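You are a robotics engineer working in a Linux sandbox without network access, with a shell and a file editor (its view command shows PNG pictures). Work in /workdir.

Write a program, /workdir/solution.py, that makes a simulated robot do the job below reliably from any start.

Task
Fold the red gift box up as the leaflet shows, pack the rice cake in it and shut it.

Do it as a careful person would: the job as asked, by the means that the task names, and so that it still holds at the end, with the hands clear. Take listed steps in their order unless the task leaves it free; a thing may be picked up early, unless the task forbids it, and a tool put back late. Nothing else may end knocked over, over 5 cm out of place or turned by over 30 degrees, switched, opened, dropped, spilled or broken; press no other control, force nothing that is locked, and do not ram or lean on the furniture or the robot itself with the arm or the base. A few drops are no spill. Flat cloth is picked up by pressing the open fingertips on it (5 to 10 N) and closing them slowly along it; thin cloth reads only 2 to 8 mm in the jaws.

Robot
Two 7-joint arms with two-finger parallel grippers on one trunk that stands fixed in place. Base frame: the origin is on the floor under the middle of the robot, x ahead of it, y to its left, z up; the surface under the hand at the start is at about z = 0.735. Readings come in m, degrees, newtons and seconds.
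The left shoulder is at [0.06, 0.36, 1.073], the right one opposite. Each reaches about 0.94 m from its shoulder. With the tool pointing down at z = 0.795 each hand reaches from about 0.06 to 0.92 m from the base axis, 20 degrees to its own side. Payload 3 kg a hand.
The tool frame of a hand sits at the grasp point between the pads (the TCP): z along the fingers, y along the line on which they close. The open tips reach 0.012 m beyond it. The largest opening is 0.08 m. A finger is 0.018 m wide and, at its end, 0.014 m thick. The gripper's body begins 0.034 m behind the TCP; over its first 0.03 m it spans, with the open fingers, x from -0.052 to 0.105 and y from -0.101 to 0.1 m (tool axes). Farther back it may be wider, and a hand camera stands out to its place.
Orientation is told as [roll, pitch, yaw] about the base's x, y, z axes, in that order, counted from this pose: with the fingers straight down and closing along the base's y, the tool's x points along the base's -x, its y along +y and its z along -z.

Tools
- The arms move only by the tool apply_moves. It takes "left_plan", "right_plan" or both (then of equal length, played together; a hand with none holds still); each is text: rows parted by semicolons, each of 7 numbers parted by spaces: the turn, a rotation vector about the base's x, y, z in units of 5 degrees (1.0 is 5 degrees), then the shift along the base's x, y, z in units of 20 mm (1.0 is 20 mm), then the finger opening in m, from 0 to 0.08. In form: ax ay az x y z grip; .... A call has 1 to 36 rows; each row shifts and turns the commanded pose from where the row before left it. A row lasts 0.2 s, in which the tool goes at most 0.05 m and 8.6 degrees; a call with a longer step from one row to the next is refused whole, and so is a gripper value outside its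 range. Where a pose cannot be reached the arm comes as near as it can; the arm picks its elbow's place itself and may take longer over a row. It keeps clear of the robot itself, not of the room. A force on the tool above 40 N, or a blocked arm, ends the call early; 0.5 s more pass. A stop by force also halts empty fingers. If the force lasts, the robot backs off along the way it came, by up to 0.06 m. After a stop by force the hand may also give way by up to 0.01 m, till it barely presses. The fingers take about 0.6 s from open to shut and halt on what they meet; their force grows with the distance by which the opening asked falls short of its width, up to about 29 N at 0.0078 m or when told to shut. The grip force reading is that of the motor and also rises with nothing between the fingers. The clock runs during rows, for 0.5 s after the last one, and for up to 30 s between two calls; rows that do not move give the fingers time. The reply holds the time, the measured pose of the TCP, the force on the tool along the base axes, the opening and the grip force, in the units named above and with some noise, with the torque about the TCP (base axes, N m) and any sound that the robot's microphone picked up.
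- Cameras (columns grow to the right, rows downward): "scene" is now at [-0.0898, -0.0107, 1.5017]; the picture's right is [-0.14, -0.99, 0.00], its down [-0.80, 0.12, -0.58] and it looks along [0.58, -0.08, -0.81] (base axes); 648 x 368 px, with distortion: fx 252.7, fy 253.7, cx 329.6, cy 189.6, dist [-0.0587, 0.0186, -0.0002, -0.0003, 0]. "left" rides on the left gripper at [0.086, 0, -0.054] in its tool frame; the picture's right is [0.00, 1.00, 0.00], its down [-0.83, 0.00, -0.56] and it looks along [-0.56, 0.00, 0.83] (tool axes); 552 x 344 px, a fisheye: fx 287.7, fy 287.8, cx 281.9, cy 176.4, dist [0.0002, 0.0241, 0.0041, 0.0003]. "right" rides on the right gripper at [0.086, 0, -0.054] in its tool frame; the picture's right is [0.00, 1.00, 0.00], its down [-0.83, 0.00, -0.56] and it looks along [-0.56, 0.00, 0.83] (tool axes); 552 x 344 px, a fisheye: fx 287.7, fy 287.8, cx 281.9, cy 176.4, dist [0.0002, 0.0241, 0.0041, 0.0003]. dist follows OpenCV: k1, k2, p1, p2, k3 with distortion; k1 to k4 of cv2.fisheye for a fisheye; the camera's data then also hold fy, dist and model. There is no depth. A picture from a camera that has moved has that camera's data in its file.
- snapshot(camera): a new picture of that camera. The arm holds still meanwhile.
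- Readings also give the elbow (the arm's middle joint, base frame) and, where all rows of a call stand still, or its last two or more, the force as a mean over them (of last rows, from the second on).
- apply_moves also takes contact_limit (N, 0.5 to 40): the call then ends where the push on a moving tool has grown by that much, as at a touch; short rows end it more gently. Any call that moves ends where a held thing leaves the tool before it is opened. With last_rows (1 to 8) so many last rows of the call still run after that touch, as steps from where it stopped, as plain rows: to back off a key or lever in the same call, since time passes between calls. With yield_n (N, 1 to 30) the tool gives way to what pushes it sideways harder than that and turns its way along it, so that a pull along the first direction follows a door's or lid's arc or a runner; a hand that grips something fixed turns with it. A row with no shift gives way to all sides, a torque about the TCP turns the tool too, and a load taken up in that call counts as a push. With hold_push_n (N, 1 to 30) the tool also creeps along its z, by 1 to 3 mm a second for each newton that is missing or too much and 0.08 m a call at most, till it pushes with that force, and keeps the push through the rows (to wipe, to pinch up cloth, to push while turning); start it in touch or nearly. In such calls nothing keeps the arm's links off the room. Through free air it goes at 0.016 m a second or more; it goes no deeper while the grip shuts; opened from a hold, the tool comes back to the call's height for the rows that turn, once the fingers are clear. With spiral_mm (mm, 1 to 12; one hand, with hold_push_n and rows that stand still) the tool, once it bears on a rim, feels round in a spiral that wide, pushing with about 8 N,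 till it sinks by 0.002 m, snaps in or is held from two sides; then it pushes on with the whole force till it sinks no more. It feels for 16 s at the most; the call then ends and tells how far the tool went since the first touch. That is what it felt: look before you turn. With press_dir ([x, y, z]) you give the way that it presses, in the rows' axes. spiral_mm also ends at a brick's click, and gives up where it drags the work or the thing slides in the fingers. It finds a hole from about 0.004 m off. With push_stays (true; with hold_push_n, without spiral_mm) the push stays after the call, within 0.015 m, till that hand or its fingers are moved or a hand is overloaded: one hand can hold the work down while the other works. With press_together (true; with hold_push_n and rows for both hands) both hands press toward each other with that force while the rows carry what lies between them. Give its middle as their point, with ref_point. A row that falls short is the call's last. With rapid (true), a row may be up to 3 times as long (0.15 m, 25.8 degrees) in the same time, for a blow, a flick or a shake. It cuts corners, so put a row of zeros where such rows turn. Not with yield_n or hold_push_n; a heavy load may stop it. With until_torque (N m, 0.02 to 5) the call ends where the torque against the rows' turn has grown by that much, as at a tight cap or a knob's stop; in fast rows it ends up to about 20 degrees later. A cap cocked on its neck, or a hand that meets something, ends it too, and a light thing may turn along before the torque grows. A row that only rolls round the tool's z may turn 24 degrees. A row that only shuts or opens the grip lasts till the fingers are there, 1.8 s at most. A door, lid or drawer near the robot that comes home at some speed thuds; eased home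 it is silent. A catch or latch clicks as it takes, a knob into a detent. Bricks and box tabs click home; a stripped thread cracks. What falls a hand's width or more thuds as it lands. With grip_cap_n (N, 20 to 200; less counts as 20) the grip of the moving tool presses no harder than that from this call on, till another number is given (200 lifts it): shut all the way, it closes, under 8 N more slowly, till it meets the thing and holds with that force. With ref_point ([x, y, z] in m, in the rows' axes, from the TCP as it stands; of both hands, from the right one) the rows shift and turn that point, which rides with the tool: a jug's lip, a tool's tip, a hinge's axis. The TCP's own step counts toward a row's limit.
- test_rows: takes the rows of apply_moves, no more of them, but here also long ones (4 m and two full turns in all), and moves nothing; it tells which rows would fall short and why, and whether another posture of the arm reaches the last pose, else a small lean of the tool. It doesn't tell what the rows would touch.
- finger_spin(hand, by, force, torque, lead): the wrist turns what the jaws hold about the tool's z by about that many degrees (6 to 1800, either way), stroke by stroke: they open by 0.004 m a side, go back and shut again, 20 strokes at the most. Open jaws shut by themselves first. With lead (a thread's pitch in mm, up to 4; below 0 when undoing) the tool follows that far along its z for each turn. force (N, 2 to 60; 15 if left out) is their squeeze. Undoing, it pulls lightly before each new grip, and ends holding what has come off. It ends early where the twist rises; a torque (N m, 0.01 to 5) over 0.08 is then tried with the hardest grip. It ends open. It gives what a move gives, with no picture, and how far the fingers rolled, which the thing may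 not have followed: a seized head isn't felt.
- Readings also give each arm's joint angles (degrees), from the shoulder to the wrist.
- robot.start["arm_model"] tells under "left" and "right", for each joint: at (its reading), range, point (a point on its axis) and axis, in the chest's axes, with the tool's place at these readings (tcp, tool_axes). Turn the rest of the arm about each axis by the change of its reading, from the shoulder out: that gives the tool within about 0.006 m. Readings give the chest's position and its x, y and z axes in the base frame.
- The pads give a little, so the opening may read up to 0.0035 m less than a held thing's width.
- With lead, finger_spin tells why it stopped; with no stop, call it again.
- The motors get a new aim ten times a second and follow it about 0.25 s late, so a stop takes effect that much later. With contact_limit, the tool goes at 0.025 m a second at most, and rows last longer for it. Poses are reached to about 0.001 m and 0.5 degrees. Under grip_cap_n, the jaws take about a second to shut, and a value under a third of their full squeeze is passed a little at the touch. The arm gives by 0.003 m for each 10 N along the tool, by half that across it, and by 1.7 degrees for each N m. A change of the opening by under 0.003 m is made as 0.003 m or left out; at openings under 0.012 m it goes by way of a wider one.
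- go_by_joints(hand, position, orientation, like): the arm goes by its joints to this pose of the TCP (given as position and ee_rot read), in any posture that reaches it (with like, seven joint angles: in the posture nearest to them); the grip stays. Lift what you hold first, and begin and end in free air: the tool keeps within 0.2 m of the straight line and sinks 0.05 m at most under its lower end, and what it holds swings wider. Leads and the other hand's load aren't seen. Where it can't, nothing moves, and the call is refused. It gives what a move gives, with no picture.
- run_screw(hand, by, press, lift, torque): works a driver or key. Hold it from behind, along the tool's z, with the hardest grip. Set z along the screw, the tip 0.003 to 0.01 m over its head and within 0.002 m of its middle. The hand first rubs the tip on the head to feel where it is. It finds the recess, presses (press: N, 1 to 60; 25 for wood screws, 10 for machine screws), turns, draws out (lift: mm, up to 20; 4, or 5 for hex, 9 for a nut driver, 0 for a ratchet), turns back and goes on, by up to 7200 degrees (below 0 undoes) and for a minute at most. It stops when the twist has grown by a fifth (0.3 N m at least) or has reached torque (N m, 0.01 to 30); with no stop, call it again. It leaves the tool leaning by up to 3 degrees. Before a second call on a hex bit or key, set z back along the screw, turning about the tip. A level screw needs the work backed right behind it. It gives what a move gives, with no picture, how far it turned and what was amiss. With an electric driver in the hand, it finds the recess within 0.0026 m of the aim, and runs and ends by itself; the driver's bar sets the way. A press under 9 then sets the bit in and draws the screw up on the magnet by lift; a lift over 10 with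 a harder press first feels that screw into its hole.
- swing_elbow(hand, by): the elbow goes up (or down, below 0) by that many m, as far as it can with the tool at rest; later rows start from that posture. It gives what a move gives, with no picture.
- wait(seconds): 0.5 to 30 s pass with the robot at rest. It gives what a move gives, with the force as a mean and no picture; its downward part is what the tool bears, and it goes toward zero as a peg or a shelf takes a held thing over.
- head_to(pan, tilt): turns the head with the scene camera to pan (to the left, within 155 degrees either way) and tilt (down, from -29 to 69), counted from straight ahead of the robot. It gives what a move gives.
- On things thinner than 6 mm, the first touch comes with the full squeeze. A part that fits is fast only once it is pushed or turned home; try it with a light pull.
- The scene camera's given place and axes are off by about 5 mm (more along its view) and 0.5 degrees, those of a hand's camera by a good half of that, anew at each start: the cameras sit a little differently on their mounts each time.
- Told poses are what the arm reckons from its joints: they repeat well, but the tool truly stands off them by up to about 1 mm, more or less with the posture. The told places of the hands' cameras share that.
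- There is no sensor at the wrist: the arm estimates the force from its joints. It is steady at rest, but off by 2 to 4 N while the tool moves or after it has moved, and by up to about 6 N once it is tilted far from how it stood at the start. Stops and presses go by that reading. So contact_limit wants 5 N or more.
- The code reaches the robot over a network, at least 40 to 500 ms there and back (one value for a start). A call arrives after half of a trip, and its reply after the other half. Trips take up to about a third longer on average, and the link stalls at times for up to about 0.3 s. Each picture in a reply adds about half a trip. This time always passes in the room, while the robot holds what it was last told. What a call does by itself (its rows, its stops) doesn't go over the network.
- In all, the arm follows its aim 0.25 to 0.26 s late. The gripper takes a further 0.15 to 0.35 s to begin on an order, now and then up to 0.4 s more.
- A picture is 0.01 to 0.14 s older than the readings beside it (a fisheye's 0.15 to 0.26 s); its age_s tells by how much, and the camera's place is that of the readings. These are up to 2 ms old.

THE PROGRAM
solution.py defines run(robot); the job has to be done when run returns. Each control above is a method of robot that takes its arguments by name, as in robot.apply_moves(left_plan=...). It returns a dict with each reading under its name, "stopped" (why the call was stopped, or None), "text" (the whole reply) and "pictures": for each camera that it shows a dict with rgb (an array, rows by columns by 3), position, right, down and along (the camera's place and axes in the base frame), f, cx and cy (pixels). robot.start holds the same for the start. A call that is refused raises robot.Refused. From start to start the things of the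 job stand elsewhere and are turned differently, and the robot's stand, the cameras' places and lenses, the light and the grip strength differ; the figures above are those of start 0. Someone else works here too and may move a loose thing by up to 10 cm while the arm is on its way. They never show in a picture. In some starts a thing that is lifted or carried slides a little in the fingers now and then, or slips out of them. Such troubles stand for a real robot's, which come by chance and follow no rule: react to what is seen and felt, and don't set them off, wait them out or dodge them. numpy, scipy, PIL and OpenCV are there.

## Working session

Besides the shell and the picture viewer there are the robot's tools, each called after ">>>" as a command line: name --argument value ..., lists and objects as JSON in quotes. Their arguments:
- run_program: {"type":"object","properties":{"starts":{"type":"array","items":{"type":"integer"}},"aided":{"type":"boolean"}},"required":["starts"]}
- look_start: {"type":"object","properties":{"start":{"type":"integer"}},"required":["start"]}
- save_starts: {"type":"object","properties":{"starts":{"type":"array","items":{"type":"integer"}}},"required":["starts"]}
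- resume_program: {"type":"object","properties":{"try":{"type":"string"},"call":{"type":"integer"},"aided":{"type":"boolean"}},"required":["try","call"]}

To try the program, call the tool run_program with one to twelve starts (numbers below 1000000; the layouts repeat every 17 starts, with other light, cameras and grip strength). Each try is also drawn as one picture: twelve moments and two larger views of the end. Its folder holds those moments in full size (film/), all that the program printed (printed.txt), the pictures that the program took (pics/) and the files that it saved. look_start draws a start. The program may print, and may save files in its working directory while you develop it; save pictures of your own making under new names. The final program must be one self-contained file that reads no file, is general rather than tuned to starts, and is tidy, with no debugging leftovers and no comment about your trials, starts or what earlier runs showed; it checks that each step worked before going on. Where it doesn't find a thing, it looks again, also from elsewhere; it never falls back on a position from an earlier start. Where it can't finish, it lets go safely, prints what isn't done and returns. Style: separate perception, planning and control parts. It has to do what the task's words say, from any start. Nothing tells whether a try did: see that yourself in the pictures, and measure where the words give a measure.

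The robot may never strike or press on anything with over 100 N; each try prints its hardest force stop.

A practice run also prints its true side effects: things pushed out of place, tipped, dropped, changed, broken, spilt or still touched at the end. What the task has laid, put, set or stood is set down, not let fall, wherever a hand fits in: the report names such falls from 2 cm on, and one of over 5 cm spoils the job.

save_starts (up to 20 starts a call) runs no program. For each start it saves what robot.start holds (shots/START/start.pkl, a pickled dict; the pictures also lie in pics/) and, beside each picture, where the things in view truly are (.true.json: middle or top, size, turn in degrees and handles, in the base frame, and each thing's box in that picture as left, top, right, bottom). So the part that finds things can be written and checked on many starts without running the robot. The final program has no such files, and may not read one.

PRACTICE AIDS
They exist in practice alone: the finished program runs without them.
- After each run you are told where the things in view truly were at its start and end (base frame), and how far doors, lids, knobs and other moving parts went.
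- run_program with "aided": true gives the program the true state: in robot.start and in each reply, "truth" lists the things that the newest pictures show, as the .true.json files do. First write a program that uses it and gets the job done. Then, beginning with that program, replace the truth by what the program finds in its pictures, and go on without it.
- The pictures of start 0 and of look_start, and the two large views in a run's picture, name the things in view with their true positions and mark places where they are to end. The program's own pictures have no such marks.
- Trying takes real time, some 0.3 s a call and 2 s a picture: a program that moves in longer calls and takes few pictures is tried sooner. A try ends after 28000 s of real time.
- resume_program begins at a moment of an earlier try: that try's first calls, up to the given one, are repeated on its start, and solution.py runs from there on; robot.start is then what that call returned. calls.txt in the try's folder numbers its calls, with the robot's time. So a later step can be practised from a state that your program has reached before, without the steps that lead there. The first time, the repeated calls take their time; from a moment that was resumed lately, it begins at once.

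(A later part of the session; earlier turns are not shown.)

```bash
cd /workdir; cat src/b_perception.py
```

```text
# ---------------------------------------------------------------------------------------------
# Perception
# ---------------------------------------------------------------------------------------------

TABLE_TOP, BOARD = 735.0, 9.0  # the table's height, the board's thickness
CARD = 2.8
EDGE_WORTH = 30
HALF_WIDTH, HALF_LENGTH, WALL, LID = 46.5, 98.3, 59.0, 89.8
CAKE_SIZE = np.array([142.0, 43.0, 41.0])
CAKE_GRIP_HEIGHT = 6  # the jaws take the cake this far above its middle

Panel = namedtuple("Panel", "parent pivot axis outline")
Box = namedtuple("Box", "frame angles")
Cake = namedtuple("Cake", "centre yaw pitch")


def blank_panels():
    """The flat blank, parents first. Each outline's last and first corners bound its crease; a positive angle folds it up."""
    def across(half):
        return half + [(u, -v) for u, v in half[::-1]]
    panels = {
        "floor": Panel(None, None, None, across([(-HALF_WIDTH, HALF_LENGTH), (HALF_WIDTH, HALF_LENGTH)])),
        "front wall": Panel("floor", (-HALF_WIDTH, 0), (0, 1), across([(-HALF_WIDTH, 95), (-105, 95), (-105, 10), (-95.5, 5)])),
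        "back wall": Panel("floor", (HALF_WIDTH, 0), (0, -1), across([(HALF_WIDTH, 95), (105.3, 95)])),
        "lid": Panel("back wall", (105.3, 0), (0, -1), across([(105.3, 87), (195.1, 87)])),
        "tuck flap": Panel("lid", (195.1, 0), (0, -1), across([(195.1, 82), (225, 82), (234, 80), (241, 75), (245.3, 67), (246.4, 59)])),
    }
    ear = [(49.5, 95), (49.5, 132), (52.5, 136), (86.5, 136), (102.2, 111), (102.2, 95)]
    for hand, side in zip(HANDS, (1, -1)):
        for name, parent, outline in (
                ("front ear", "front wall", [(-u, v) for u, v in ear]),
                ("back ear", "back wall", ear),
                ("lid wing", "lid", [(108, 87), (110, 99), (116, 110), (125, 120), (135.5, 129), (148, 135.5), (170, 135.5), (187.3, 87)]),
                ("outer wall", "floor", [(46.4, HALF_LENGTH), (47.6, 157.4), (-47.6, 157.4), (-46.4, HALF_LENGTH)]),
                ("wall top", f"{hand} outer wall", [(43.2, 157.4), (43.2, 164.2), (-43.2, 164.2), (-43.2, 157.4)]),
                ("inner wall", f"{hand} wall top", [(43, 164.2), (40.5, 221.5), (-40.5, 221.5), (-43, 164.2)])):
            panels[f"{hand} {name}"] = Panel(parent, (0, side * outline[0][1]), (side, 0), [(u, side * v) for u, v in outline])
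    return panels


PANELS = blank_panels()
CREASES = list(PANELS)[1:]
FLAT = dict.fromkeys(CREASES, 0.0)


class Rim:
    """Points along the outlines of all panels of the flat blank."""

    def __init__(self):
        rows = []
        for owner, panel in enumerate(PANELS.values()):
            corners = np.array(panel.outline, float)
            for a, b in zip(corners, np.roll(corners, -1, 0)):
                along = (b - a) / np.linalg.norm(b - a)
                outward = np.array([along[1], -along[0]]) * np.sign(cv2.contourArea(corners.astype(np.float32), True))
                for index, point in enumerate(np.linspace(a, b, int(np.linalg.norm(b - a) / 6) + 2, endpoint=False)):
                    beyond = tuple(point + 0.5 * outward)
                    joined = [max(owner, number) for number, other in enumerate(PANELS.values())
                              if cv2.pointPolygonTest(np.float32(other.outline), beyond, False) >= 0]
                    rows.append((*point, 0, *along, 0, *outward, 0, owner, max(joined, default=0), index > 0))
        rows = np.array(rows)
        self.points, self.along, self.outward = rows[:, 0:3], rows[:, 3:6], rows[:, 6:9]
        self.owner, self.joint, self.straight = rows[:, 9].astype(int), rows[:, 10].astype(int), rows[:, 11] > 0
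        self.cut, self.edge = self.joint == 0, np.cumsum(~self.straight)
        self.splits = np.flatnonzero(np.diff(self.owner)) + 1
        lines = {"floor": set()}
        for name in CREASES:
            lines[name] = lines[PANELS[name].parent] | {name}
        self.moved_by = np.array([[crease in line for crease in CREASES] for line in lines.values()])[self.owner]


RIM = Rim()


class Shape:
    """The panels of a box where they stand in the base frame."""

    def __init__(self, box):
        placed = {"floor": (box.frame.axes, box.frame.to_base((0, 0, CARD / 2)))}
        self.creases = []
        for name in CREASES:
            panel = PANELS[name]
            (axes, origin), pivot, axis = placed[panel.parent], np.array([*panel.pivot, 0.0]), np.array([*panel.axis, 0.0])
            folded = axes @ cv2.Rodrigues(axis * np.radians(box.angles[name]))[0]
            placed[name] = folded, origin + axes @ pivot - folded @ pivot
            self.creases.append((origin + axes @ pivot, axes @ axis))
        self.axes, self.origins = (np.array(part) for part in zip(*placed.values()))
        self.normals = self.axes[RIM.owner, :, 2]
        self.middle = self.turned(RIM.points) + self.origins[RIM.owner]
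        mitres = np.tan(np.radians([0, *(min(box.angles[name], 100) for name in CREASES)]) / 2)[RIM.joint, None]
        self.inward = (self.normals - mitres * self.turned(RIM.outward)) * CARD / 2

    def turned(self, vectors):
        return np.einsum("nij,nj->ni", self.axes[RIM.owner], vectors)

    def faces(self, place):
        """The rim points on those sides of the card that face a camera."""
        return self.middle + self.inward * np.sign(((place - self.middle) * self.normals).sum(1, keepdims=True))

    def hidden(self, place, points, owners):
        """Which points lie behind another panel."""
        hidden = np.zeros(len(points), bool)
        for index, (panel, axes, origin) in enumerate(zip(PANELS.values(), self.axes, self.origins)):
            eye, ends = (place - origin) @ axes, (points - origin) @ axes
            behind = np.flatnonzero((ends[:, 2] * np.sign(eye[2]) < 0) & (owners != index))
            spots = eye[:2] + (ends[behind, :2] - eye[:2]) * (eye[2] / (eye[2] - ends[behind, 2:]))
            corners = cv2.convexHull(np.float32(panel.outline))[:, 0]
            sides, offsets = np.roll(corners, -1, 0) - corners, spots[:, None] - corners
            hidden[behind] |= (sides[:, 0] * offsets[..., 1] > sides[:, 1] * offsets[..., 0]).all(1)
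        return hidden


def closed(layer, size):
    """The layer with its narrow gaps filled."""
    return cv2.morphologyEx(np.uint8(layer), cv2.MORPH_CLOSE, cv2.getStructuringElement(cv2.MORPH_ELLIPSE, (size, size))).view(bool)


class View:
    """A picture, sorted into colours, with its camera. The mount is that camera's error: a shift and a turn in its own axes."""

    def __init__(self, picture, mount):
        self.picture, self.mount = picture, mount
        self.told = np.array([picture[axis] for axis in ("right", "down", "along")])
        r, g, b = cv2.split(cv2.GaussianBlur(np.float32(picture["rgb"]), (0, 0), 0.6))
        self.tone = g - 0.47 * r
        self.red = (self.tone < 0) & (r > 14)
        self.green = (g > 0.92 * r) & (b < 0.74 * g) & (g > 14)
        self.wood = (self.tone > 0) & (b < 0.8 * g) & (r > 14) & ~self.green
        self.pale = self.wood & (g > 0.68 * r)
        self.leaf = closed(self.green, 9)  # with the strings round it
        self.card = closed(self.red, 7)  # with the gold print on it
        self.ground = self.wood & ~self.card

    @property
    def place(self):
        return np.array(self.picture["position"]) * 1000 + self.mount[:3] @ self.told

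    def project(self, points):
        picture, k = self.picture, self.picture["dist"]
        x, y, z = np.moveaxis((points - self.place) @ self.told.T @ cv2.Rodrigues(self.mount[3:])[0], -1, 0)
        if picture.get("model") == "fisheye":
            radius = np.hypot(x, y) + 1e-9
            angle = np.arctan2(radius, z)
            scale = angle * np.polyval([*k[3::-1], 1], angle ** 2) / radius
            x, y = x * scale, y * scale
        else:
            x, y = x / np.maximum(z, 1), y / np.maximum(z, 1)
            square = x * x + y * y
            scale = np.polyval([k[4], k[1], k[0], 1], square) + 2 * k[2] * y + 2 * k[3] * x
            x, y = x * scale + k[3] * square, y * scale + k[2] * square
        return np.clip(np.stack([picture["f"] * x + picture["cx"], picture["fy"] * y + picture["cy"]], -1), -3000, 3000).astype(np.float32)

    def read(self, layer, points):
        """A layer of the picture at a grid of points; zero outside it."""
        return cv2.remap(np.float32(layer), self.project(points), None, cv2.INTER_LINEAR)

    @property
    def pixel_area(self):
        """Of a pixel a little over the board, in square mm."""
        return (max(self.place[2] - TABLE_TOP - 30, 120) / self.picture["f"]) ** 2

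    def mask(self, polygons):
        mask = np.zeros(self.red.shape, np.uint8)
        for polygon in polygons:
            cv2.fillPoly(mask, [np.int32(polygon * 16)], 1, shift=4)
        return mask

    def within(self, layer, points):
        """The sum of a layer over the convex outline of the points, in square mm."""
        outline = cv2.convexHull(self.project(points))[:, 0]
        low, high = np.int32(outline.min(0)).clip(0), np.int32(outline.max(0) + 2).clip(0)
        patch = layer[low[1]:high[1], low[0]:high[0]]
        if not patch.size:
            return 0.0
        mask = cv2.fillConvexPoly(np.zeros(np.multiply(patch.shape, 4), np.uint8), np.int32((outline - low + 0.375) * 64), 255, shift=4)
        share = cv2.resize(mask, patch.shape[::-1], interpolation=cv2.INTER_AREA) / 255
        return (share * patch).sum() * (np.linalg.norm(points.mean(0) - self.place) / self.picture["f"]) ** 2

    def covered(self, shape):
        return self.mask(np.split(self.project(shape.faces(self.place)), RIM.splits))

    def edges(self, shape, reach):
        """Looks across the card's edges in sight for where red gives way to wood, or to the tan of a cut edge.

        Gives the rim points that were found, their places, the directions across, how far out the edges lie and how surely.
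        """
        faces, outward = shape.faces(self.place), shape.turned(RIM.outward)
        distance = np.linalg.norm(faces - self.place, axis=1)
        rays, pixel = (faces - self.place) / distance[:, None], distance / self.picture["f"]
        across = np.cross(shape.turned(RIM.along), rays)
        slant = np.linalg.norm(across, axis=1)
        across *= (np.sign((across * outward).sum(1)) / (slant + 1e-9))[:, None]
        beyond = faces + across * np.maximum(2.0, 2 * pixel)[:, None]
        bare = self.read(self.covered(shape), beyond[None])[0] < 0.1
        cut_shows = RIM.cut & ((outward * rays).sum(1) * CARD < -1.2 * pixel)
        chosen = np.flatnonzero(RIM.straight & (bare | cut_shows) & (distance > 35) & (slant > 0.3) & (np.abs((shape.normals * rays).sum(1)) > 0.18))
        chosen = chosen[~shape.hidden(self.place, faces[chosen], RIM.owner[chosen])]
        step = np.maximum(0.8 * pixel[chosen], reach / 12)
        offsets = step[:, None] * np.arange(-14, 15)
        lines = faces[chosen, None] + offsets[..., None] * across[chosen, None]
        tone, red, wood = (self.read(layer, lines) if len(chosen) else offsets for layer in (self.tone, self.red, self.wood))
        rise = tone[:, 2:] - tone[:, :-2]
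        peaks = (rise[:, 1:-1] >= rise[:, :-2]) & (rise[:, 1:-1] > rise[:, 2:]) & (red[:, :-4] > 0.6) & (wood[:, 4:] > 0.6)
        nearness = 1 - (offsets[:, 2:-2] / np.maximum(reach, 2.5 * step)[:, None]) ** 2
        merit = np.where(peaks, np.sqrt(np.maximum(rise[:, 1:-1], 0)) * nearness, 0)
        found = np.flatnonzero(merit.max(1) > 0)
        best = merit[found].argmax(1)
        before, peak, after = (rise[found, best + index] for index in range(3))
        offset = offsets[found, best + 2] + step[found] * (after - before) / (4 * peak - 2 * after - 2 * before)
        chosen = chosen[found]
        return chosen, faces[chosen], across[chosen], offset, np.hypot(0.7, 0.5 * pixel[chosen])


def climb(score, start, strides, rounds):
    """Pattern search: each number is moved by its stride for as long as the score rises, then the strides are halved."""
    best = np.array(start, float)
    top = score(best)
    for scale in 0.5 ** np.arange(rounds):
        rising = True
        while rising:
            rising = False
            for move in np.vstack([np.diag(strides), -np.diag(strides)]) * scale:
                while (value := score(best + move)) > top:
                    best, top, rising = best + move, value, True
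    return best


def overlap(box, views):
    """For each picture, how much of what the box would cover is red and how much is wood, in square mm."""
    shape, areas = Shape(box), []
    for view in views:
        covered = view.covered(shape).view(bool)
        areas.append([np.count_nonzero(covered & layer) * view.pixel_area for layer in (view.card, view.ground)])
    return np.transpose(areas)


def silhouette(box, views):
    red, wood = overlap(box, views)
    return (red - wood).sum()


def likeness(box, views):
    """How well the silhouettes and the edges suit the pictures; an edge point that is met counts as a patch of silhouette."""
    shape = Shape(box)
    return silhouette(box, views) + EDGE_WORTH * sum(np.exp(-(view.edges(shape, 4)[3] / 2.5) ** 2).sum() for view in views)


def unexpected(box, guess):
    """What speaks against a box that differs from the one expected, in square mm of silhouette."""
    return (sum(cv2.contourArea(np.float32(PANELS[crease].outline)) * abs(box.angles[crease] - guess.angles[crease]) for crease in CREASES) / 200
            + 20 * np.linalg.norm(box.frame.origin - guess.frame.origin))


def search_creases(box, creases, score):
    for crease in creases:
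        box = max((box._replace(angles={**box.angles, crease: angle}) for angle in box.angles[crease] + np.arange(-96, 97, 6) if -70 <= angle <= 135), key=score)
    return box


def search_place(box, views, span):
    """The place within a span of the expected one that suits the silhouettes best."""
    def score(move):
        return silhouette(box._replace(frame=box.frame.moved(move[0], move[1], yaw=move[2])), views)
    grid = np.arange(-span, span + 1, 30)
    u, v, yaw = climb(score, max(((u, v, 0) for u in grid for v in grid), key=score), (12, 12, 8), 3)
    return box._replace(frame=box.frame.moved(u, v, yaw=yaw))


def fit_box(box, guess, doubts, views, reaches, mounts=()):
    """Moves the box, its creases and the given camera mounts so that its edges lie where the pictures show them.

    The doubts tell how far u, v, yaw and each crease usually are from the guess. Also gives how many edge points agree in the end.
    """
    doubt = np.array([*doubts] + [3, 3, 3, 0.006, 0.006, 0.006] * len(mounts))
    change = np.concatenate([guess.frame.from_base(box.frame.origin)[:2], [box.frame.yaw - guess.frame.yaw],
                             [box.angles[crease] - guess.angles[crease] for crease in CREASES], *mounts])
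    for reach in reaches:
        shape, rates, errors, crowds = Shape(box), [], [], []
        pivots, axes = np.array(shape.creases).transpose(1, 0, 2)
        for view in views:
            chosen, points, across, offset, noise = view.edges(shape, reach)
            spin = np.cross(points - box.frame.origin, across)[:, 2:]
            folds = (np.cross(points[:, None] - pivots, across[:, None]) * axes).sum(2) * RIM.moved_by[chosen]
            camera = -np.hstack([across @ view.told.T, np.cross(points - view.place, across) @ view.told.T])
            columns = [across @ guess.frame.axes[:, :2], np.radians(spin), np.radians(folds)] + [camera * (view.mount is mount) for mount in mounts]
            rates.append(np.hstack(columns) / noise[:, None])
            errors.append(offset / noise)
            crowds.append(np.bincount(RIM.edge[chosen])[RIM.edge[chosen]])
        rates, errors, step = np.vstack(rates), np.concatenate(errors), np.zeros(len(change))
        worth = 1 / (1 + np.concatenate(crowds) / 3)  # the points of one edge err together
        for _ in range(4):
            weighted = rates.T * worth / (1 + ((errors - rates @ step) / (0.55 * reach)) ** 2) ** 2
            trust = 1 / (doubt ** 2 + (change + step) ** 2 / 10)
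            step = np.linalg.solve(weighted @ rates + np.diag(trust), weighted @ errors - trust * change)
        change += step
        box = Box(guess.frame.moved(*change[:2], yaw=change[2]), {crease: guess.angles[crease] + fold for crease, fold in zip(CREASES, change[3:])})
        for mount, error in zip(mounts, change[len(doubts):].reshape(-1, 6)):
            mount[:] = error
    return box, np.count_nonzero(np.abs(errors - rates @ step) < 1.5)


def locate_box(guess, views, changed, before, play):
    """The box at or near its expected place, with the changed creases measured anew; None if the pictures do not bear it out.

    Next to the expected angles, the likeliest are those from before the last step. The place is usually right within the play.
    """
    undone = guess._replace(angles={**guess.angles, **{crease: before[crease] for crease in changed}})
    clear = [view for view in views if np.linalg.norm(Shape(guess).middle - view.place, axis=1).min() > 50]
    doubts = [play, play, play / 2] + [6 if crease in changed else 3 if 8 < abs(guess.angles[crease]) < 80 else 2 for crease in CREASES]

    def merit(measure):
        return lambda box: measure(box, clear) - min(unexpected(box, guess), unexpected(box, undone) + 400)

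    def fitted(box):
        return fit_box(box, guess, doubts, views, (10, 6, 4, 2.5))[0]
    rough = search_creases(guess, changed, merit(silhouette))
    fits = [fitted(guess), fitted(rough)]
    for span in (0, 120):
        moved = search_creases(search_place(rough, clear, span), changed, merit(silhouette))
        fits += [fitted(moved), fitted(moved._replace(angles=undone.angles))]
        box, agreeing = fit_box(search_creases(max(fits, key=merit(likeness)), changed, merit(likeness)), guess, doubts, views, (5, 3.5, 2.5))
        red, wood = overlap(box, clear)
        if agreeing >= 25 and np.median(wood / (red + 500)) < 0.3:
            return box
    return None


def level_grid(frame, us, vs, z):
    return frame.to_base(np.stack(np.meshgrid(us, vs, [z], indexing="ij"), -1)[:, :, 0])


def plan_view(views, layer, frame, us, vs, z):
    """The share of the pictures that show a colour at each point of a level grid."""
    grid = level_grid(frame, us, vs, z)
    return (sum(view.read(getattr(view, layer), grid) for view in views)
            / (sum(view.read(view.red | view.wood | view.green, grid) for view in views) + 0.01))


GROUND = Frame((0, 0, TABLE_TOP + BOARD), 0)
GROUND_GRID = np.arange(100, 1100, 5.0), np.arange(-700, 700, 5.0)


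def find_blank(views):
    """Matches the flat blank's outline, turned every way, with the red on the table."""
    red = plan_view(views, "red", GROUND, *GROUND_GRID, CARD)
    matches = []
    for yaw in range(-90, 91, 5):
        pattern = np.zeros((111, 111), np.float32)
        for panel in PANELS.values():
            cv2.fillPoly(pattern, [np.int32((np.array(panel.outline) @ turn("z", yaw)[:2, :2].T / 5 + 55)[:, ::-1].round())], 1)
        _, match, _, (column, row) = cv2.minMaxLoc(cv2.matchTemplate(red, 2 * pattern - cv2.dilate(pattern, np.ones((9, 9))), cv2.TM_CCORR))
        matches.append((match / pattern.sum(), GROUND_GRID[0][row + 55], GROUND_GRID[1][column + 55], yaw))
    match, x, y, yaw = max(matches)
    return Box(GROUND.moved(x, y, yaw=yaw), FLAT) if match > 0.5 else None


BOARD_HALF = np.array([310.0, 275.0])


def find_board(views, blank):
    """The middle of the pale board on which the blank lies."""
    us, vs = np.arange(-400, 700, 4.0), np.arange(-500, 500, 4.0)
    paleness = 2 * plan_view(views, "pale", blank, us, vs, 0) - plan_view(views, "wood", blank, us, vs, 0)
    grid = np.stack(np.meshgrid(*(np.arange(2 - half, half, 4) for half in BOARD_HALF)))

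    def score(place):
        u, v = np.tensordot(turn("z", place[2])[:2, :2], grid, 1) + place[:2, None, None]
        return cv2.remap(paleness, np.float32(v - vs[0]) / 4, np.float32(u - us[0]) / 4, cv2.INTER_LINEAR).sum()
    u, v, yaw = climb(score, (BOARD_HALF[0] - 125, 0, 0), (16, 16, 4), 4)
    return blank.moved(u, v, yaw=yaw)


CAKE_HULL = np.array([(along, girth * np.cos(angle), girth * np.sin(angle)) for along, girth in ((-1, 0.7), (-0.9, 1), (0.9, 1), (1, 0.7))
                      for angle in np.arange(16) * np.pi / 8]) * CAKE_SIZE / 2


def cake_hull(cake, margin=0):
    return CAKE_HULL * (1 + 2 * margin / CAKE_SIZE) @ (turn("z", cake.yaw) @ turn("y", cake.pitch)).T + cake.centre


def resting_height(board, place, yaw):
    """A cake whose middle is off the board lies on the table, or leans on the board's edge."""
    line = board.from_base(Frame((*place, 0), yaw).to_base([(along, 0, 0) for along in range(-60, 61, 10)]))
    off_board = (np.abs(line[:, :2]) > BOARD_HALF).any(1).mean()
    return TABLE_TOP + CAKE_SIZE[2] / 2 + (BOARD / max(1, 2 * off_board) if off_board < 1 else 0)


def fit_cake(cake, views):
    """The pose nearby whose silhouettes hold the most green and the least else.

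    Also gives by how many square mm the green prevails within them, less the green that is left around them.
    """
    layers = [2 * np.float32(view.leaf) - (view.leaf | view.wood | view.red) for view in views]

    def score(pose):
        hull = cake_hull(Cake(pose[:3], *pose[3:]))
        return sum(view.within(layer, hull) for view, layer in zip(views, layers)) - 30 * (pose[2] - cake.centre[2]) ** 2 - 3 * pose[4] ** 2
    pose = climb(score, [*cake.centre, cake.yaw, cake.pitch], (4, 4, 4, 4, 4), 4)
    fitted = Cake(pose[:3], *pose[3:])
    return fitted, score(pose) - sum(view.within(view.leaf, cake_hull(fitted, 20)) - view.within(view.leaf, cake_hull(fitted, 4)) for view in views)


def find_cake(views, board, near, radius):
    """Tries the cake on every patch of green that lies within a radius of a place."""
    frame, offsets = Frame((*near[:2], TABLE_TOP + (BOARD + CAKE_SIZE[2]) / 2), 0), np.arange(-radius - 70, radius + 70, 5.0)
    green = cv2.morphologyEx(np.uint8(plan_view(views, "green", frame, offsets, offsets, 0) > 0.55), cv2.MORPH_CLOSE, np.ones((3, 3)))
    patches, count = ndimage.label(green)
    fits = [(None, 2500)]
    for cells in (offsets[np.argwhere(patches == label + 1)] for label in range(count)):
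        if 60 < len(cells) < 700 and np.linalg.norm(cells.mean(0)) < radius:
            place, along = near[:2] + cells.mean(0), np.linalg.eigh(np.cov(cells.T))[1][:, 1]
            yaw = np.degrees(np.arctan2(along[1], along[0]))
            fits.append(fit_cake(Cake(np.append(place, resting_height(board, place, yaw)), yaw, 0), views))
    return max(fits, key=lambda fit: fit[1])[0]


def follow_cake(views, board, cake):
    """The cake where it was last seen, or else near by."""
    fitted, score = fit_cake(cake, views)
    return fitted if score > 1500 else find_cake(views, board, cake.centre, 200)


def find_held_cake(views, jaws):
    """The cake may have slid along the jaws."""
    return fit_cake(Cake(jaws.point + CAKE_GRIP_HEIGHT * jaws.axes[:, 2], np.degrees(np.arctan2(*jaws.axes[1::-1, 0])), 0), views)[0]


def cake_is_inside(box, views):
    """Whether green shows in the box's mouth, and none on the rim or beside the box."""
    def green(half_u, half_v, z):
        corners = box.frame.to_base([(u, v, height) for u in (-half_u, half_u) for v in (-half_v, half_v) for height in (z, WALL)])
        return sum(view.within(view.leaf, corners) for view in views)
    inside = green(HALF_WIDTH + 6, HALF_LENGTH + 6, WALL)
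    return inside > 1200 and green(HALF_WIDTH + 40, HALF_LENGTH + 40, WALL) < 1.15 * inside


def lid_is_down(box, views):
    """Whether the gold print on the lid shows in the box's mouth."""
    mouth = level_grid(box.frame, np.arange(-38, 20, 2), np.arange(-76, 77, 2), WALL + CARD)
    return np.median([view.read(view.wood, mouth).mean() for view in views]) > 0.22


class Eyes:
    """Takes pictures with all three cameras and keeps the errors of their mounts."""

    def __init__(self, arms):
        self.arms, self.mounts = arms, {camera: np.zeros(6) for camera in ("scene", *HANDS)}

    def views(self):
        return [View(self.arms.call("snapshot", camera=camera)["pictures"][camera], mount) for camera, mount in self.mounts.items()]

    def calibrate(self, blank, views):
        """Fits the flat blank and the mounts together; None if the pictures do not agree on one place."""
        blank, agreeing = fit_box(blank, blank, [8, 8, 3] + [2] * len(CREASES), views, (12, 8, 5, 3, 2.5, 2.5), list(self.mounts.values()))
        red, wood = overlap(blank, views)
        if agreeing >= 600 and (wood <= 0.15 * red).all():
            return blank._replace(angles=FLAT)
        for mount in self.mounts.values():
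            mount[:] = 0
        return None
```

```bash
cd /workdir; cat src/c_plan.py
```

```text
# ---------------------------------------------------------------------------------------------
# Planning
# ---------------------------------------------------------------------------------------------

FRONT, BACK = (-HALF_WIDTH, CARD / 2), (HALF_WIDTH, CARD / 2)  # (u, z) of the two long creases


def attitude(yaw=0.0, back=0.0, side=0.0):
    """Tool axes. At yaw 0 the jaws close along v with the camera in front; the wrist leans to +u by back, to +v by side."""
    return turn("y", back) @ turn("x", -side) @ turn("z", yaw) @ FINGERS_DOWN


def put(spot, point, axes, gap):
    """The pose that brings a spot of the tool to a point."""
    return Pose(np.asarray(point, float) - axes @ np.asarray(spot, float), axes, gap)


def pad(finger, point, axes, gap):
    """The end of the pad of the finger on the tool's +y (1) or -y (-1) side is at the point."""
    return put((0, finger * gap / 2, TIP), point, axes, gap)


def tips(point, axes, gap):
    """The fingertips stand on the point, with their lowest corner at its height."""
    corners = np.array([(x, y, z) for x, z in ((-9, 8.5), (-5.5, TIP), (5.5, TIP), (9, 8.5))
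                        for y in (-gap / 2 - 13, gap / 2 + 13)])
    pose = put((0, 0, TIP), point, axes, gap)
    return shifted(pose, z=point[2] - (corners @ axes[2] + pose.point[2]).min())


def shifted(pose, u=0.0, v=0.0, z=0.0):
    return pose._replace(point=pose.point + (u, v, z))


def drawn_back(pose, distance):
    return pose._replace(point=pose.point - distance * pose.axes[:, 2])


def at_height(pose, z):
    return shifted(pose, z=z - pose.point[2])


def about(crease, radius, elevation, v):
    """A point at that radius from a long crease; elevation counts from +u."""
    c, s = cos_sin(elevation)
    return np.array([crease[0] + radius * c, v, crease[1] + radius * s])


def mirror(pose):
    flip = np.diag([1.0, -1.0, 1.0])
    return Pose(flip @ pose.point, flip @ pose.axes @ flip, pose.gap)


def both(step, way, rows=1):
    """The right hand goes the way, and the left one its mirror image."""
    return beat(step, rows, right=way, left=[mirror(pose) for pose in way])


HAND_ROOM = np.array([(25, 355), (47, 225), (82, 170)])  # corners (u, v) of the room that the left hand needs beside the box


def cake_clearance(workplace, cake):
    """How far the cake lies from the left hand's room, and from where the hand that takes it would meet the box."""
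    hull, middle = workplace.from_base(cake_hull(cake))[:, None, :2], workplace.from_base(cake.centre)[:2]
    return min((hull - HAND_ROOM).max(2).min(), np.linalg.norm(np.maximum(np.abs(middle - (57, 0)) - (108, 100), 0)) - 115)


def choose_workplace(board, cake=None):
    """The place that the arms reach best of those where the box stands on the board, away from the leaflet and from the cake."""
    def fits(place):
        floor = board.from_base(place.to_base([(u, v, 0) for u, v in PANELS["floor"].outline]))
        return ((np.abs(floor[:, :2]) < BOARD_HALF - 15).all() and board.from_base(place.origin)[0] <= -115
                and (cake is None or cake_clearance(place, cake) >= 10))

    def strain(place):
        x, y, _ = place.origin
        return np.hypot(2.5 * (x - 455), y + 160 - 1.5 * max(x - 470, 0))
    places = [GROUND.moved(x, y, yaw=-2) for x in range(410, 541, 5) for y in range(-260, -39, 5) if x <= 490 or y >= -90]
    return min(filter(fits, places), key=strain, default=None)


def choose_cake_place(board, workplace):
    """On the table along the left edge of the board, no farther off than it takes."""
    cakes = [Cake(board.to_base((u, BOARD_HALF[1] + 65, CAKE_SIZE[2] / 2 - BOARD)), board.yaw, 0) for u in range(-60, 151, 10)]
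    return max(cakes, key=lambda cake: min(cake_clearance(workplace, cake), 25))


def draw_back(now, hands):
    return [beat(BRISK, **{hand: shifted(drawn_back(now[hand], 30), z=30) for hand in hands})]


def survey(view):
    """Both hands look down on the blank: first from the front, then from the sides."""
    pose = (tips((20, -150, 240), attitude(back=15), 76), tips((50, -175, 200), attitude(90), 76))[view]
    return [both(FAST, [pose])._replace(free=True)]


WING_EDGE, FLAP_EDGE = (200, 110), (57, 185)


def slide_forward(distance, left, right):
    """Each hand pushes the far edge of the lid wing or of the side flap on its side."""
    def pusher(edge, pushed, z):
        return tips((edge[0] - pushed, -edge[1], z), attitude(90, back=-12), 4)

    def pushers(pushed, z):
        return dict(left=mirror(pusher(left, pushed, z)), right=pusher(right, pushed, z))
    return [fly(**pushers(-8, 60)), beat(BRISK, **pushers(-8, 8)), beat(SLOW, **pushers(-8, -0.6)), beat(7, **pushers(distance, -0.6)),
            beat(BRISK, **pushers(distance - 4, 20)), both(FAST, [tips((40, -165, 150), attitude(90), 76)])]


def swung(pose, pivot, axis, angle):
    """The pose after a turn about a line through the pivot."""
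    swing = turn(axis, angle)
    return Pose(swing @ (pose.point - pivot) + pivot, swing @ pose.axes, pose.gap)


def wall_grip(angle, v, gap=0, reach=40):
    """Jaws astride the front wall, which stands at that angle from flat."""
    return Pose(about(FRONT, reach, 180 - angle, v), attitude(-90, back=angle - 90), gap)


def front_scoop(u, z, back=-26, side=0):
    return pad(-1, (u, 18, z), attitude(-90, back, side), 24)


def floor_holder(u, z):
    return tips((u, -95, z), attitude(back=30), 76)


def scoop_arc(crease, radius, end):
    start = [front_scoop(-104, -3), front_scoop(-100, 0, -28), front_scoop(-97, 5, -32)]
    arc = [front_scoop(*about(crease, radius, 180 - a, 0)[::2], -32, np.interp(a, (25, 90), (0, 18))) for a in steps(600 / radius, end)]
    return start, arc


def touch_blank(now, u):
    return [fly(right=[at_height(now["right"], max(now["right"].point[2], 36)), floor_holder(u, 26)]),
            beat(BRISK, right=floor_holder(u, 11)), beat(SLOW, right=floor_holder(u, -1))]


def bear_down(now, hand, depth):
    return [beat(SLOW, **{hand: shifted(now[hand], z=-depth)})]


def scoop_front_edge(now, start):
    return [fly(left=[at_height(now["left"], max(now["left"].point[2], 56)), front_scoop(-112, 40)]), beat(BRISK, left=front_scoop(-112, 6)),
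            beat(SLOW, left=[front_scoop(-112, -3), *start])]


def ease_back_crease(now):
    """With the back wall held down, lifting the front edge off the board's step leaves the lid standing clear of the board."""
    start, arc = scoop_arc(BACK, 142, 52)
    down = [shifted(pose, u=-3) for pose in arc[::-1]] + [front_scoop(-110, -3)]
    return [*scoop_front_edge(now, start), beat(BRISK, left=arc), beat(BRISK, left=down)]


def leave_front_edge():
    return [beat(BRISK, left=[front_scoop(-130, -2), front_scoop(-130, 50)])]


def fold_front_wall(now):
    start, arc = scoop_arc(FRONT, 50, 132)
    return [*scoop_front_edge(now, start), beat(FOLD, left=arc), beat(rows=2), beat(BRISK, left=arc[::-1][:7] + [front_scoop(-90, 66, -32, 10)])]


def hold_side_flap():
    def holder(z):
        return tips((-4, 166, z), attitude(-90, side=24), 46)
    return [fly(left=[shifted(holder(90), u=-60, v=-30), holder(40)]), beat(BRISK, left=holder(11)), beat(3, left=holder(-1))]


def fold_back_wall(now, wall, v, gap):
    """The fingers get under the far edge of the lid and bring it over."""
    def pusher(radius, elevation):
        return put((9, 0, TIP), about(BACK, radius, elevation, v), attitude(back=18), gap)
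    under, above = max(wall - 3, 5), pusher(208, wall + 11)
    arc = [pusher(196, under)] + [pusher(182, a) for a in steps(under + 11, 140)]
    return [fly(right=[shifted(now["right"], z=35), shifted(above, u=-90, v=-60, z=40), shifted(above, z=25)]),
            beat(BRISK, right=pusher(208, under)),
            beat(FOLD, right=arc[:2]), beat(30, right=arc[2:]), beat(rows=2),
            beat(right=arc[::-1][:6] + [pusher(228, 72)])]


def take_front_wall(now, angle):
    grip = wall_grip(angle, 70, 30, reach=32)
    return [fly(left=[at_height(now["left"], 100), drawn_back(grip, 70)], right=tips((60, -220, 200), attitude(), 76)),
            beat(BRISK, left=grip), beat(left=grip._replace(gap=0))]


def ear_point(end, wall, fold, along, up):
    """A point of the right ear of the front (-1) or back (1) wall: along from its hinge, up from the wall's foot."""
    (cw, sw), (cf, sf) = cos_sin(wall), cos_sin(fold)
    return np.array([end * (HALF_WIDTH + up * cw - along * sf * sw), -95 - along * cf, CARD / 2 + up * sw + along * sf * cw])


def fold_ear(end, wall):
    """The pad of the outer finger meets the free edge of the front (-1) or back (1) ear aslant and sweeps it round."""
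    slant = 45 if end > 0 else 35
    axes = attitude(end * slant, back=-10 if end > 0 else 0, side=-6)

    def pusher(fold):
        along, up = np.interp(fold, (45, 90), (40, 32)), np.interp(fold, (45, 90), (30, 24))
        return pad(-1, ear_point(end, wall, fold, along, up) - (0, 0, 9), axes, 40)
    c, s = cos_sin(slant)
    start = shifted(pusher(0), u=end * 12 * s, v=-12 * c)
    arc = [pusher(fold) for fold in steps(0, 130 if end > 0 else 122, 15)]
    return [fly(right=at_height(start, 95)), beat(BRISK, right=start), beat(FOLD, right=arc), beat(),
            beat(BRISK, right=arc[::-1][:5] + [shifted(arc[3], u=end * 4, v=-4)]), beat(right=at_height(arc[3], 95))]


def carry(now, u, v, yaw):
    """The free hand goes along, which keeps it out of the way and the box in its sight."""
    return [beat(BRISK, **{hand: shifted(swung(now[hand], np.zeros(3), "z", yaw), u, v) for hand in HANDS})]


def beside(radius, elevation, inward=0.0, z=CARD / 2):
    """A point at that radius from a line along the right side; elevation counts from outward."""
    c, s = cos_sin(elevation)
    return np.array([0, -HALF_LENGTH + inward - radius * c, z + radius * s])


def raise_side(now, pivot, tilt):
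    """The left hand tips the box about a line at v = pivot, so that the right one gets a pad under the side flap and folds it up."""
    def scoop(point):
        return pad(-1, point, attitude(side=-27), 44)
    tipped = swung(now["left"], np.array([0, pivot, 0]), "x", -tilt)
    arc = [scoop(beside(np.interp(a, (20, 90), (112, 100)), a)) for a in steps(16, 106)]
    return [fly(right=[at_height(now["right"], 100), scoop((0, -240, 70))]), beat(BRISK, left=tipped, right=scoop((0, -238, 12))),
            beat(FOLD, right=scoop((0, -217, 14))), beat(FOLD, left=now["left"], right=arc[0]), beat(BRISK, right=arc), beat(),
            beat(BRISK, right=arc[::-1][:5] + [scoop(beside(135, 45))])]


def let_go_front(now):
    opened = now["left"]._replace(gap=30)
    return [beat(left=opened), beat(left=[drawn_back(opened, 50), tips((-20, 230, 170), attitude(-45), 40)])]


def lid_grip(wall, lid, gap, low=False):
    """The left jaws astride the left edge of the lid; they reach past the wing at its upper end."""
    along, v, lean = (62, 85, 45) if low else (70, 80, 50)
    return Pose(on_lid(wall, lid, along, 0, v), attitude(90, back=90 - lid, side=lean), gap)


def take_lid(now, wall, lid, low=False):
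    grip = lid_grip(wall, lid, 46, low)
    return [fly(left=[at_height(now["left"], 190), drawn_back(grip, 70)]), beat(BRISK, left=grip), beat(left=grip._replace(gap=0))]


def set_gap(now, hand, gap):
    return [beat(**{hand: now[hand]._replace(gap=gap)})]


def retake_lid(wall, lid, low):
    return [beat(FOLD, left=lid_grip(wall, lid, 30, low)), beat(left=lid_grip(wall, lid, 0, low))]


def swing_lid(now, angle):
    return [beat(FOLD, left=[swung(now["left"], about(BACK, 0, 0, 0), "y", -a) for a in steps(0, angle)[1:]])]


def let_go_lid(now):
    opened = now["left"]._replace(gap=40)
    return [beat(left=opened), beat(left=drawn_back(opened, 70))]


def palm(u, v, z, lean=10, back=-23):
    """The inner edge of the right palm, where it meets the back of the rear finger, is at the point."""
    return put((-20, -25, -34), (u, v, z), attitude(90, back=back, side=-lean), 0)


def bar_side(now):
    """The palm lays the side flap over while the fingers right the front wall; the wall top then locks both ears.

    The hand leans toward the robot until it is down, or the wall's edge would jam on the finger's sloping back.
    """
    rise = [palm(-88, v, z, 14, 0) for v, z in ((-230, 58), (-204, 58), (-184, 76), (-160, 88), (-125, 88))]
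    return [fly(right=[at_height(now["right"], 130), at_height(rise[0], 80)]), beat(BRISK, right=rise), beat(BRISK, right=palm(-98, -100, 86)),
            beat(FOLD, right=palm(-98, -77, 86)), beat(FOLD, right=palm(-44, -75, 89)), beat(FOLD, right=palm(-42, -72, 69, 5)),
            beat(SLOW, right=[palm(-37, -70, 65, 2, -10), palm(-35, -68, 62, 0, 0), palm(-35, -64, 55, 0, 0)]), beat()]


def lift_bar(now):
    return [beat(FOLD, right=shifted(now["right"], u=-12, z=3)), beat(BRISK, right=[palm(-64, -90, 100, 8, 0), palm(-75, -170, 130, 8, 0)])]


ROLL_U = -15


def side_jaws(inward, z, side, gap):
    return put((0, 0, TIP), beside(0, 0, inward, z) + (ROLL_U, 0, 0), attitude(side=side), gap)


def roll_side(pinned):
    """The back of the inner finger rolls the flap over the ears, until the jaws stand astride the double wall.

    A flap that the ears pin down is first lifted with the jaws shut, so that the outer finger clears the board.
    """
    def pusher(point, lean=15, gap=64):
        return put((0, gap / 2 + 13, TIP), point + (ROLL_U, 0, 0), attitude(side=-lean), gap)
    if pinned:
        rise = [pusher(beside(np.interp(a, (20, 55), (114, 103)), a), np.interp(a, (30, 70), (30, 15)), 0) for a in steps(7, 70, 9)]
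        lift = [beat(FOLD, right=rise[:3]), beat(BRISK, right=rise[3:]), beat(right=pusher(beside(104, 74)), rows=3)]
    else:
        rise = [pusher(beside(104, a)) for a in steps(30, 74)]
        lift = [beat(BRISK, right=rise)]
    over = [pusher(beside(np.interp(a, (90, 180), (44, 50)), a, 3.4, 62)) for a in steps(100, 180, 20)]
    return [fly(right=[at_height(shifted(rise[0], v=-34), 150), shifted(rise[0], v=-24)]), *lift, beat(BRISK, right=pusher(beside(104, 88))),
            beat(FOLD, right=over), beat(right=side_jaws(15, 47, -13, 48), rows=3),
            beat(FOLD, right=[side_jaws(17, 38, -10, 48), side_jaws(14, 22, 0, 48)])]


DOUBLE_WALL = 9.3


def seat_side():
    return [beat(FOLD, right=side_jaws(5, 22, 0, 24), rows=3)]


def squeeze_side(gap, z=22):
    """The jaws swing the inner wall up against the ears, which brings its tab over the slot."""
    return [beat(SLOW, right=side_jaws(4, z, 0, 15)), beat(right=side_jaws(4, z, 0, gap)), beat(rows=2)]


def press_side(gap, z):
    """The palm comes down on the wall top."""
    return [beat(2, right=side_jaws(4, z, 0, gap)), beat(rows=2)]


def clamp_side(now):
    grip = side_jaws(4, 26, 0, 32)
    return [fly(right=[tips((-10, -220, 150), attitude(40, side=-25), 32), shifted(drawn_back(grip, 80), u=-15, v=-50), drawn_back(grip, 60)]), beat(BRISK, right=grip), beat(right=grip._replace(gap=0))]


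def leave_side(now):
    opened = now["right"]._replace(gap=24)
    return [beat(right=opened), beat(BRISK, right=drawn_back(opened, 50)), beat(right=[shifted(drawn_back(opened, 80), v=-60), PARKED])]


def on_lid(wall, lid, along, depth, v):
    """A point along the lid from its hinge and at a depth in front of its inner face; lid counts from +u."""
    c, s = cos_sin(lid)
    return about(BACK, WALL, wall, v) + (along * c - depth * s, 0, along * s + depth * c)


PARKED = tips((0, -240, 170), attitude(70, side=-25), 40)


def park(now):
    return [beat(right=[at_height(now["right"], max(now["right"].point[2], 150)), PARKED])]


def push_lid_back(now, wall):
    def pusher(lid, depth=0):
        return put((-9, 0, TIP), on_lid(wall, lid, 116, depth, -60), attitude(), 0)
    arc = [pusher(lid) for lid in steps(wall, -12)]
    start = pusher(wall, 24)
    return [fly(right=[at_height(now["right"], 230), at_height(start, 230)]), beat(BRISK, right=start), beat(BRISK, right=arc), beat(),
            beat(BRISK, right=[pusher(lid) for lid in steps(0, 60)] + [pusher(60, 30)]), beat(right=[shifted(pusher(60, 30), v=-130), PARKED])]


def set_lid(now, wall, lid, stages):
    """The left hand, which holds the lid, takes the back wall and the lid through the stages, each a pair of angles."""
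    def moved(to_wall, to_lid):
        pose = swung(now["left"], on_lid(wall, lid, 0, 0, 0), "y", lid - to_lid)
        return shifted(pose, *(on_lid(to_wall, lid, 0, 0, 0) - on_lid(wall, lid, 0, 0, 0)))
    stages = np.array([(wall, lid), *stages])
    return [beat(FOLD, left=[moved(*angles) for angles in np.linspace(a, b, 6)[1:]]) for a, b in zip(stages, stages[1:])]


CAKE_GAP = 34.2  # asking for this gap gives a grip that holds the cake without denting it


def cake_frame(cake):
    """At the middle of the cake with v along it, whichever way round suits the left wrist."""
    return Frame(cake.centre, (cake.yaw + 165) % 180 - 75)


def cake_jaws(z, gap):
    return Pose(np.array([0.0, 0.0, z]), attitude(-90), gap)


def over_cake(now, z):
    return [fly(left=[at_height(now["left"], max(now["left"].point[2], z)), cake_jaws(z, 72)])]


def astride_cake():
    return [beat(SLOW + 1, left=cake_jaws(CAKE_GRIP_HEIGHT, 72))]


def lift_cake():
    return [beat(left=cake_jaws(CAKE_GRIP_HEIGHT, CAKE_GAP)), beat(rows=3), beat(FOLD, left=cake_jaws(26, CAKE_GAP))]


def set_cake_down(now):
    return [beat(30, left=[at_height(now["left"], 70), cake_jaws(70, CAKE_GAP)]), beat(FOLD, left=cake_jaws(CAKE_GRIP_HEIGHT + 2, CAKE_GAP)),
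            beat(left=cake_jaws(CAKE_GRIP_HEIGHT + 2, 60)), beat(BRISK, left=cake_jaws(110, 60))]


CAKE_LOW = Pose(np.array([7, 0, 45.0]), attitude(-90, back=-14), CAKE_GAP)


def bring_cake(now):
    """The cake is turned beside the box, clear of the folded wing, and the hand leans toward the robot to clear the lid."""
    over = shifted(CAKE_LOW, u=-10, z=85)
    return [beat(BRISK, left=at_height(now["left"], 130)), beat(30, left=[shifted(over, v=np.clip(now["left"].point[1], 220, 300)), over])]


def lay_cake(v):
    """The hand goes down at v as far as the fingers fit between the walls."""
    low = shifted(CAKE_LOW, v=v)
    opened = low._replace(gap=48)
    return [beat(BRISK, left=[shifted(low, u=-10, z=85), shifted(low, z=40)]), beat(FOLD, left=low), beat(left=opened),
            beat(BRISK, left=shifted(opened, u=-10, z=90))]


def fold_wing(now, wall, lid):
    """The rear finger, reaching in from the side, sweeps the right wing round."""
    def pusher(depth, v):
        return put((-7, -30, TIP), on_lid(wall, lid, 54, depth, v), attitude(90, back=90 - lid, side=-52), 60)
    start = pusher(-25, -124)
    arc = [pusher(*spot) for spot in ((-3, -124), (18, -118), (32, -105), (38, -88), (35, -72), (30, -58))]
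    clear = drawn_back(now["right"], 60)
    return [fly(right=[clear, tips((clear.point[0], -170, 170), attitude(45, side=-25), 60), drawn_back(start, 50)]), beat(BRISK, right=start), beat(FOLD, right=arc), beat(),
            beat(BRISK, right=[arc[4], arc[3], pusher(36, -125)]), beat(right=drawn_back(pusher(36, -125), 50))]


def on_tuck(wall, lid, fold, radius, v):
    """A point on the outside of the tuck flap."""
    c, s = cos_sin(fold)
    return on_lid(wall, lid, LID + radius * c + CARD / 2 * s, radius * s - CARD / 2 * c, v)


def fold_tuck(wall, lid):
    """The front finger sweeps the tuck flap over; the other one stays behind the lid."""
    def pusher(fold):
        behind = np.interp(lid + fold, (150, 190), (13, 0))
        return put((0, -38 - behind, TIP), on_tuck(wall, lid, fold, 38, 30), attitude(-90), 76)
    arc = [pusher(fold) for fold in steps(0, 130, 15)]
    start = shifted(arc[0], u=14)
    return [fly(left=[shifted(start, v=150, z=50), shifted(start, z=50)]), beat(BRISK, left=start), beat(FOLD, left=arc), beat(),
            beat(BRISK, left=[pusher(100), pusher(70), shifted(pusher(70), z=25)])]


def take_side_wall(now):
    grip = Pose(np.array([-25, 95, 54.0]), attitude(back=-32), 28)
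    return [fly(left=[shifted(now["left"], u=-40, v=110), drawn_back(grip, 110), drawn_back(grip, 50)]), beat(BRISK, left=grip), beat(left=grip._replace(gap=0))]


def wing_jaws(wall, lid, outward=0.0):
    """The right hand is astride the lid's right edge: the outer fingertip presses the wing in, the inner one lies on the lid."""
    axes = turn("y", 0.45 * (90 - lid)) @ turn("z", -45) @ attitude(back=45)
    return pad(-1, on_lid(wall, lid, 58, 22, -84 - outward), axes, 35)


def take_wings(wall, lid):
    near = wing_jaws(wall, lid, 22)
    return [both(FAST, [drawn_back(near, 50)])._replace(free=True), both(BRISK, [near]), both(SLOW, [wing_jaws(wall, lid)])]


def wings_in(wall, start, end):
    return [both(SLOW + 2, [wing_jaws(wall, lid) for lid in steps(start, end, 8)[1:]])]


def crease_lid(wall):
    """The outer fingers pass outside the walls while the inner ones push the lid on, so that it stays down far enough to keep the wings in."""
    def jaws(lid, outward):
        pose = wing_jaws(wall, 147, outward)
        return shifted(pose, *(on_lid(wall, lid, 62, 0, 0) - on_lid(wall, 147, 62, 0, 0)))
    return [both(SLOW + 2, [jaws(147, 20), jaws(158, 26), jaws(166, 26)]), both(FOLD, [jaws(lid, 26) for lid in (150, 135, 120)]),
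            both(FAST, [drawn_back(jaws(115, 30), 50)])]


def hold_wall_top():
    def holder(z):
        return put((5.5, 0, TIP), (-8, 102.5, z), attitude(-90, side=22), 40)
    return [fly(left=shifted(holder(100), v=25)), beat(BRISK, left=holder(68)), beat(3, left=holder(54.5))]


RIDGE_GAP, RIDGE_LEAN = 31, 28


def ridge_jaws(wall, lid, fold, lean, gap, radius=38):
    """The right hand is astride the ridge between lid and tuck flap, with its front pad's end on the flap."""
    return pad(1, on_tuck(wall, lid, fold, radius, 5), attitude(90, back=-lean, side=-15), gap)


def take_ridge(wall, lid, fold):
    """The front finger comes down on the tuck flap and folds it under the lid, which stays up until the flap's edge has passed the front wall."""
    start = ridge_jaws(wall, lid, fold, RIDGE_LEAN, 56, 40)
    arc = [ridge_jaws(wall, *angles, RIDGE_LEAN, 56, 40) for angles in ((lid, 80), (134, 95), (138, 110), (143, 122))]
    return [fly(right=drawn_back(start, 50)), beat(BRISK, right=drawn_back(start, 8)), beat(SLOW, right=[start, *arc])]


def lower_lid(wall):
    return [beat(SLOW, 2, right=ridge_jaws(wall, 146, 123, RIDGE_LEAN, 44)), beat(SLOW, 2, right=ridge_jaws(wall, 148, 124, RIDGE_LEAN, RIDGE_GAP)),
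            beat(SLOW, right=ridge_jaws(wall, 153, 124, RIDGE_LEAN, RIDGE_GAP))]


def tuck_in(wall):
    """The front finger stays over the front wall and guides the flap in, while the hand rocks back and its rear finger pushes the lid down."""
    def jaws(lid, fold, lean):
        radius = (RIDGE_GAP * cos_sin(180 - lid + lean)[1] - CARD / 2) / cos_sin(fold)[1]
        return ridge_jaws(wall, lid, fold, lean, RIDGE_GAP, radius)
    return [beat(SLOW, right=[jaws(*stage) for stage in ((158, 116, 24), (163, 106, 15), (168, 99, 6), (174, 94, -4))])]


def lid_presser(z):
    return tips((-22, 5, z), attitude(90, side=-15), RIDGE_GAP)


def reach_over_lid():
    return [fly(right=lid_presser(130)), beat(FOLD, right=lid_presser(80))]


def press_lid():
    """Without leaving the lid, the fingertips slide to its front edge and press it home."""
    return [beat(2, right=lid_presser(64)), beat(2, right=lid_presser(59)), beat(rows=2), beat(SLOW, right=lid_presser(68)), beat(BRISK, right=lid_presser(110))]
```

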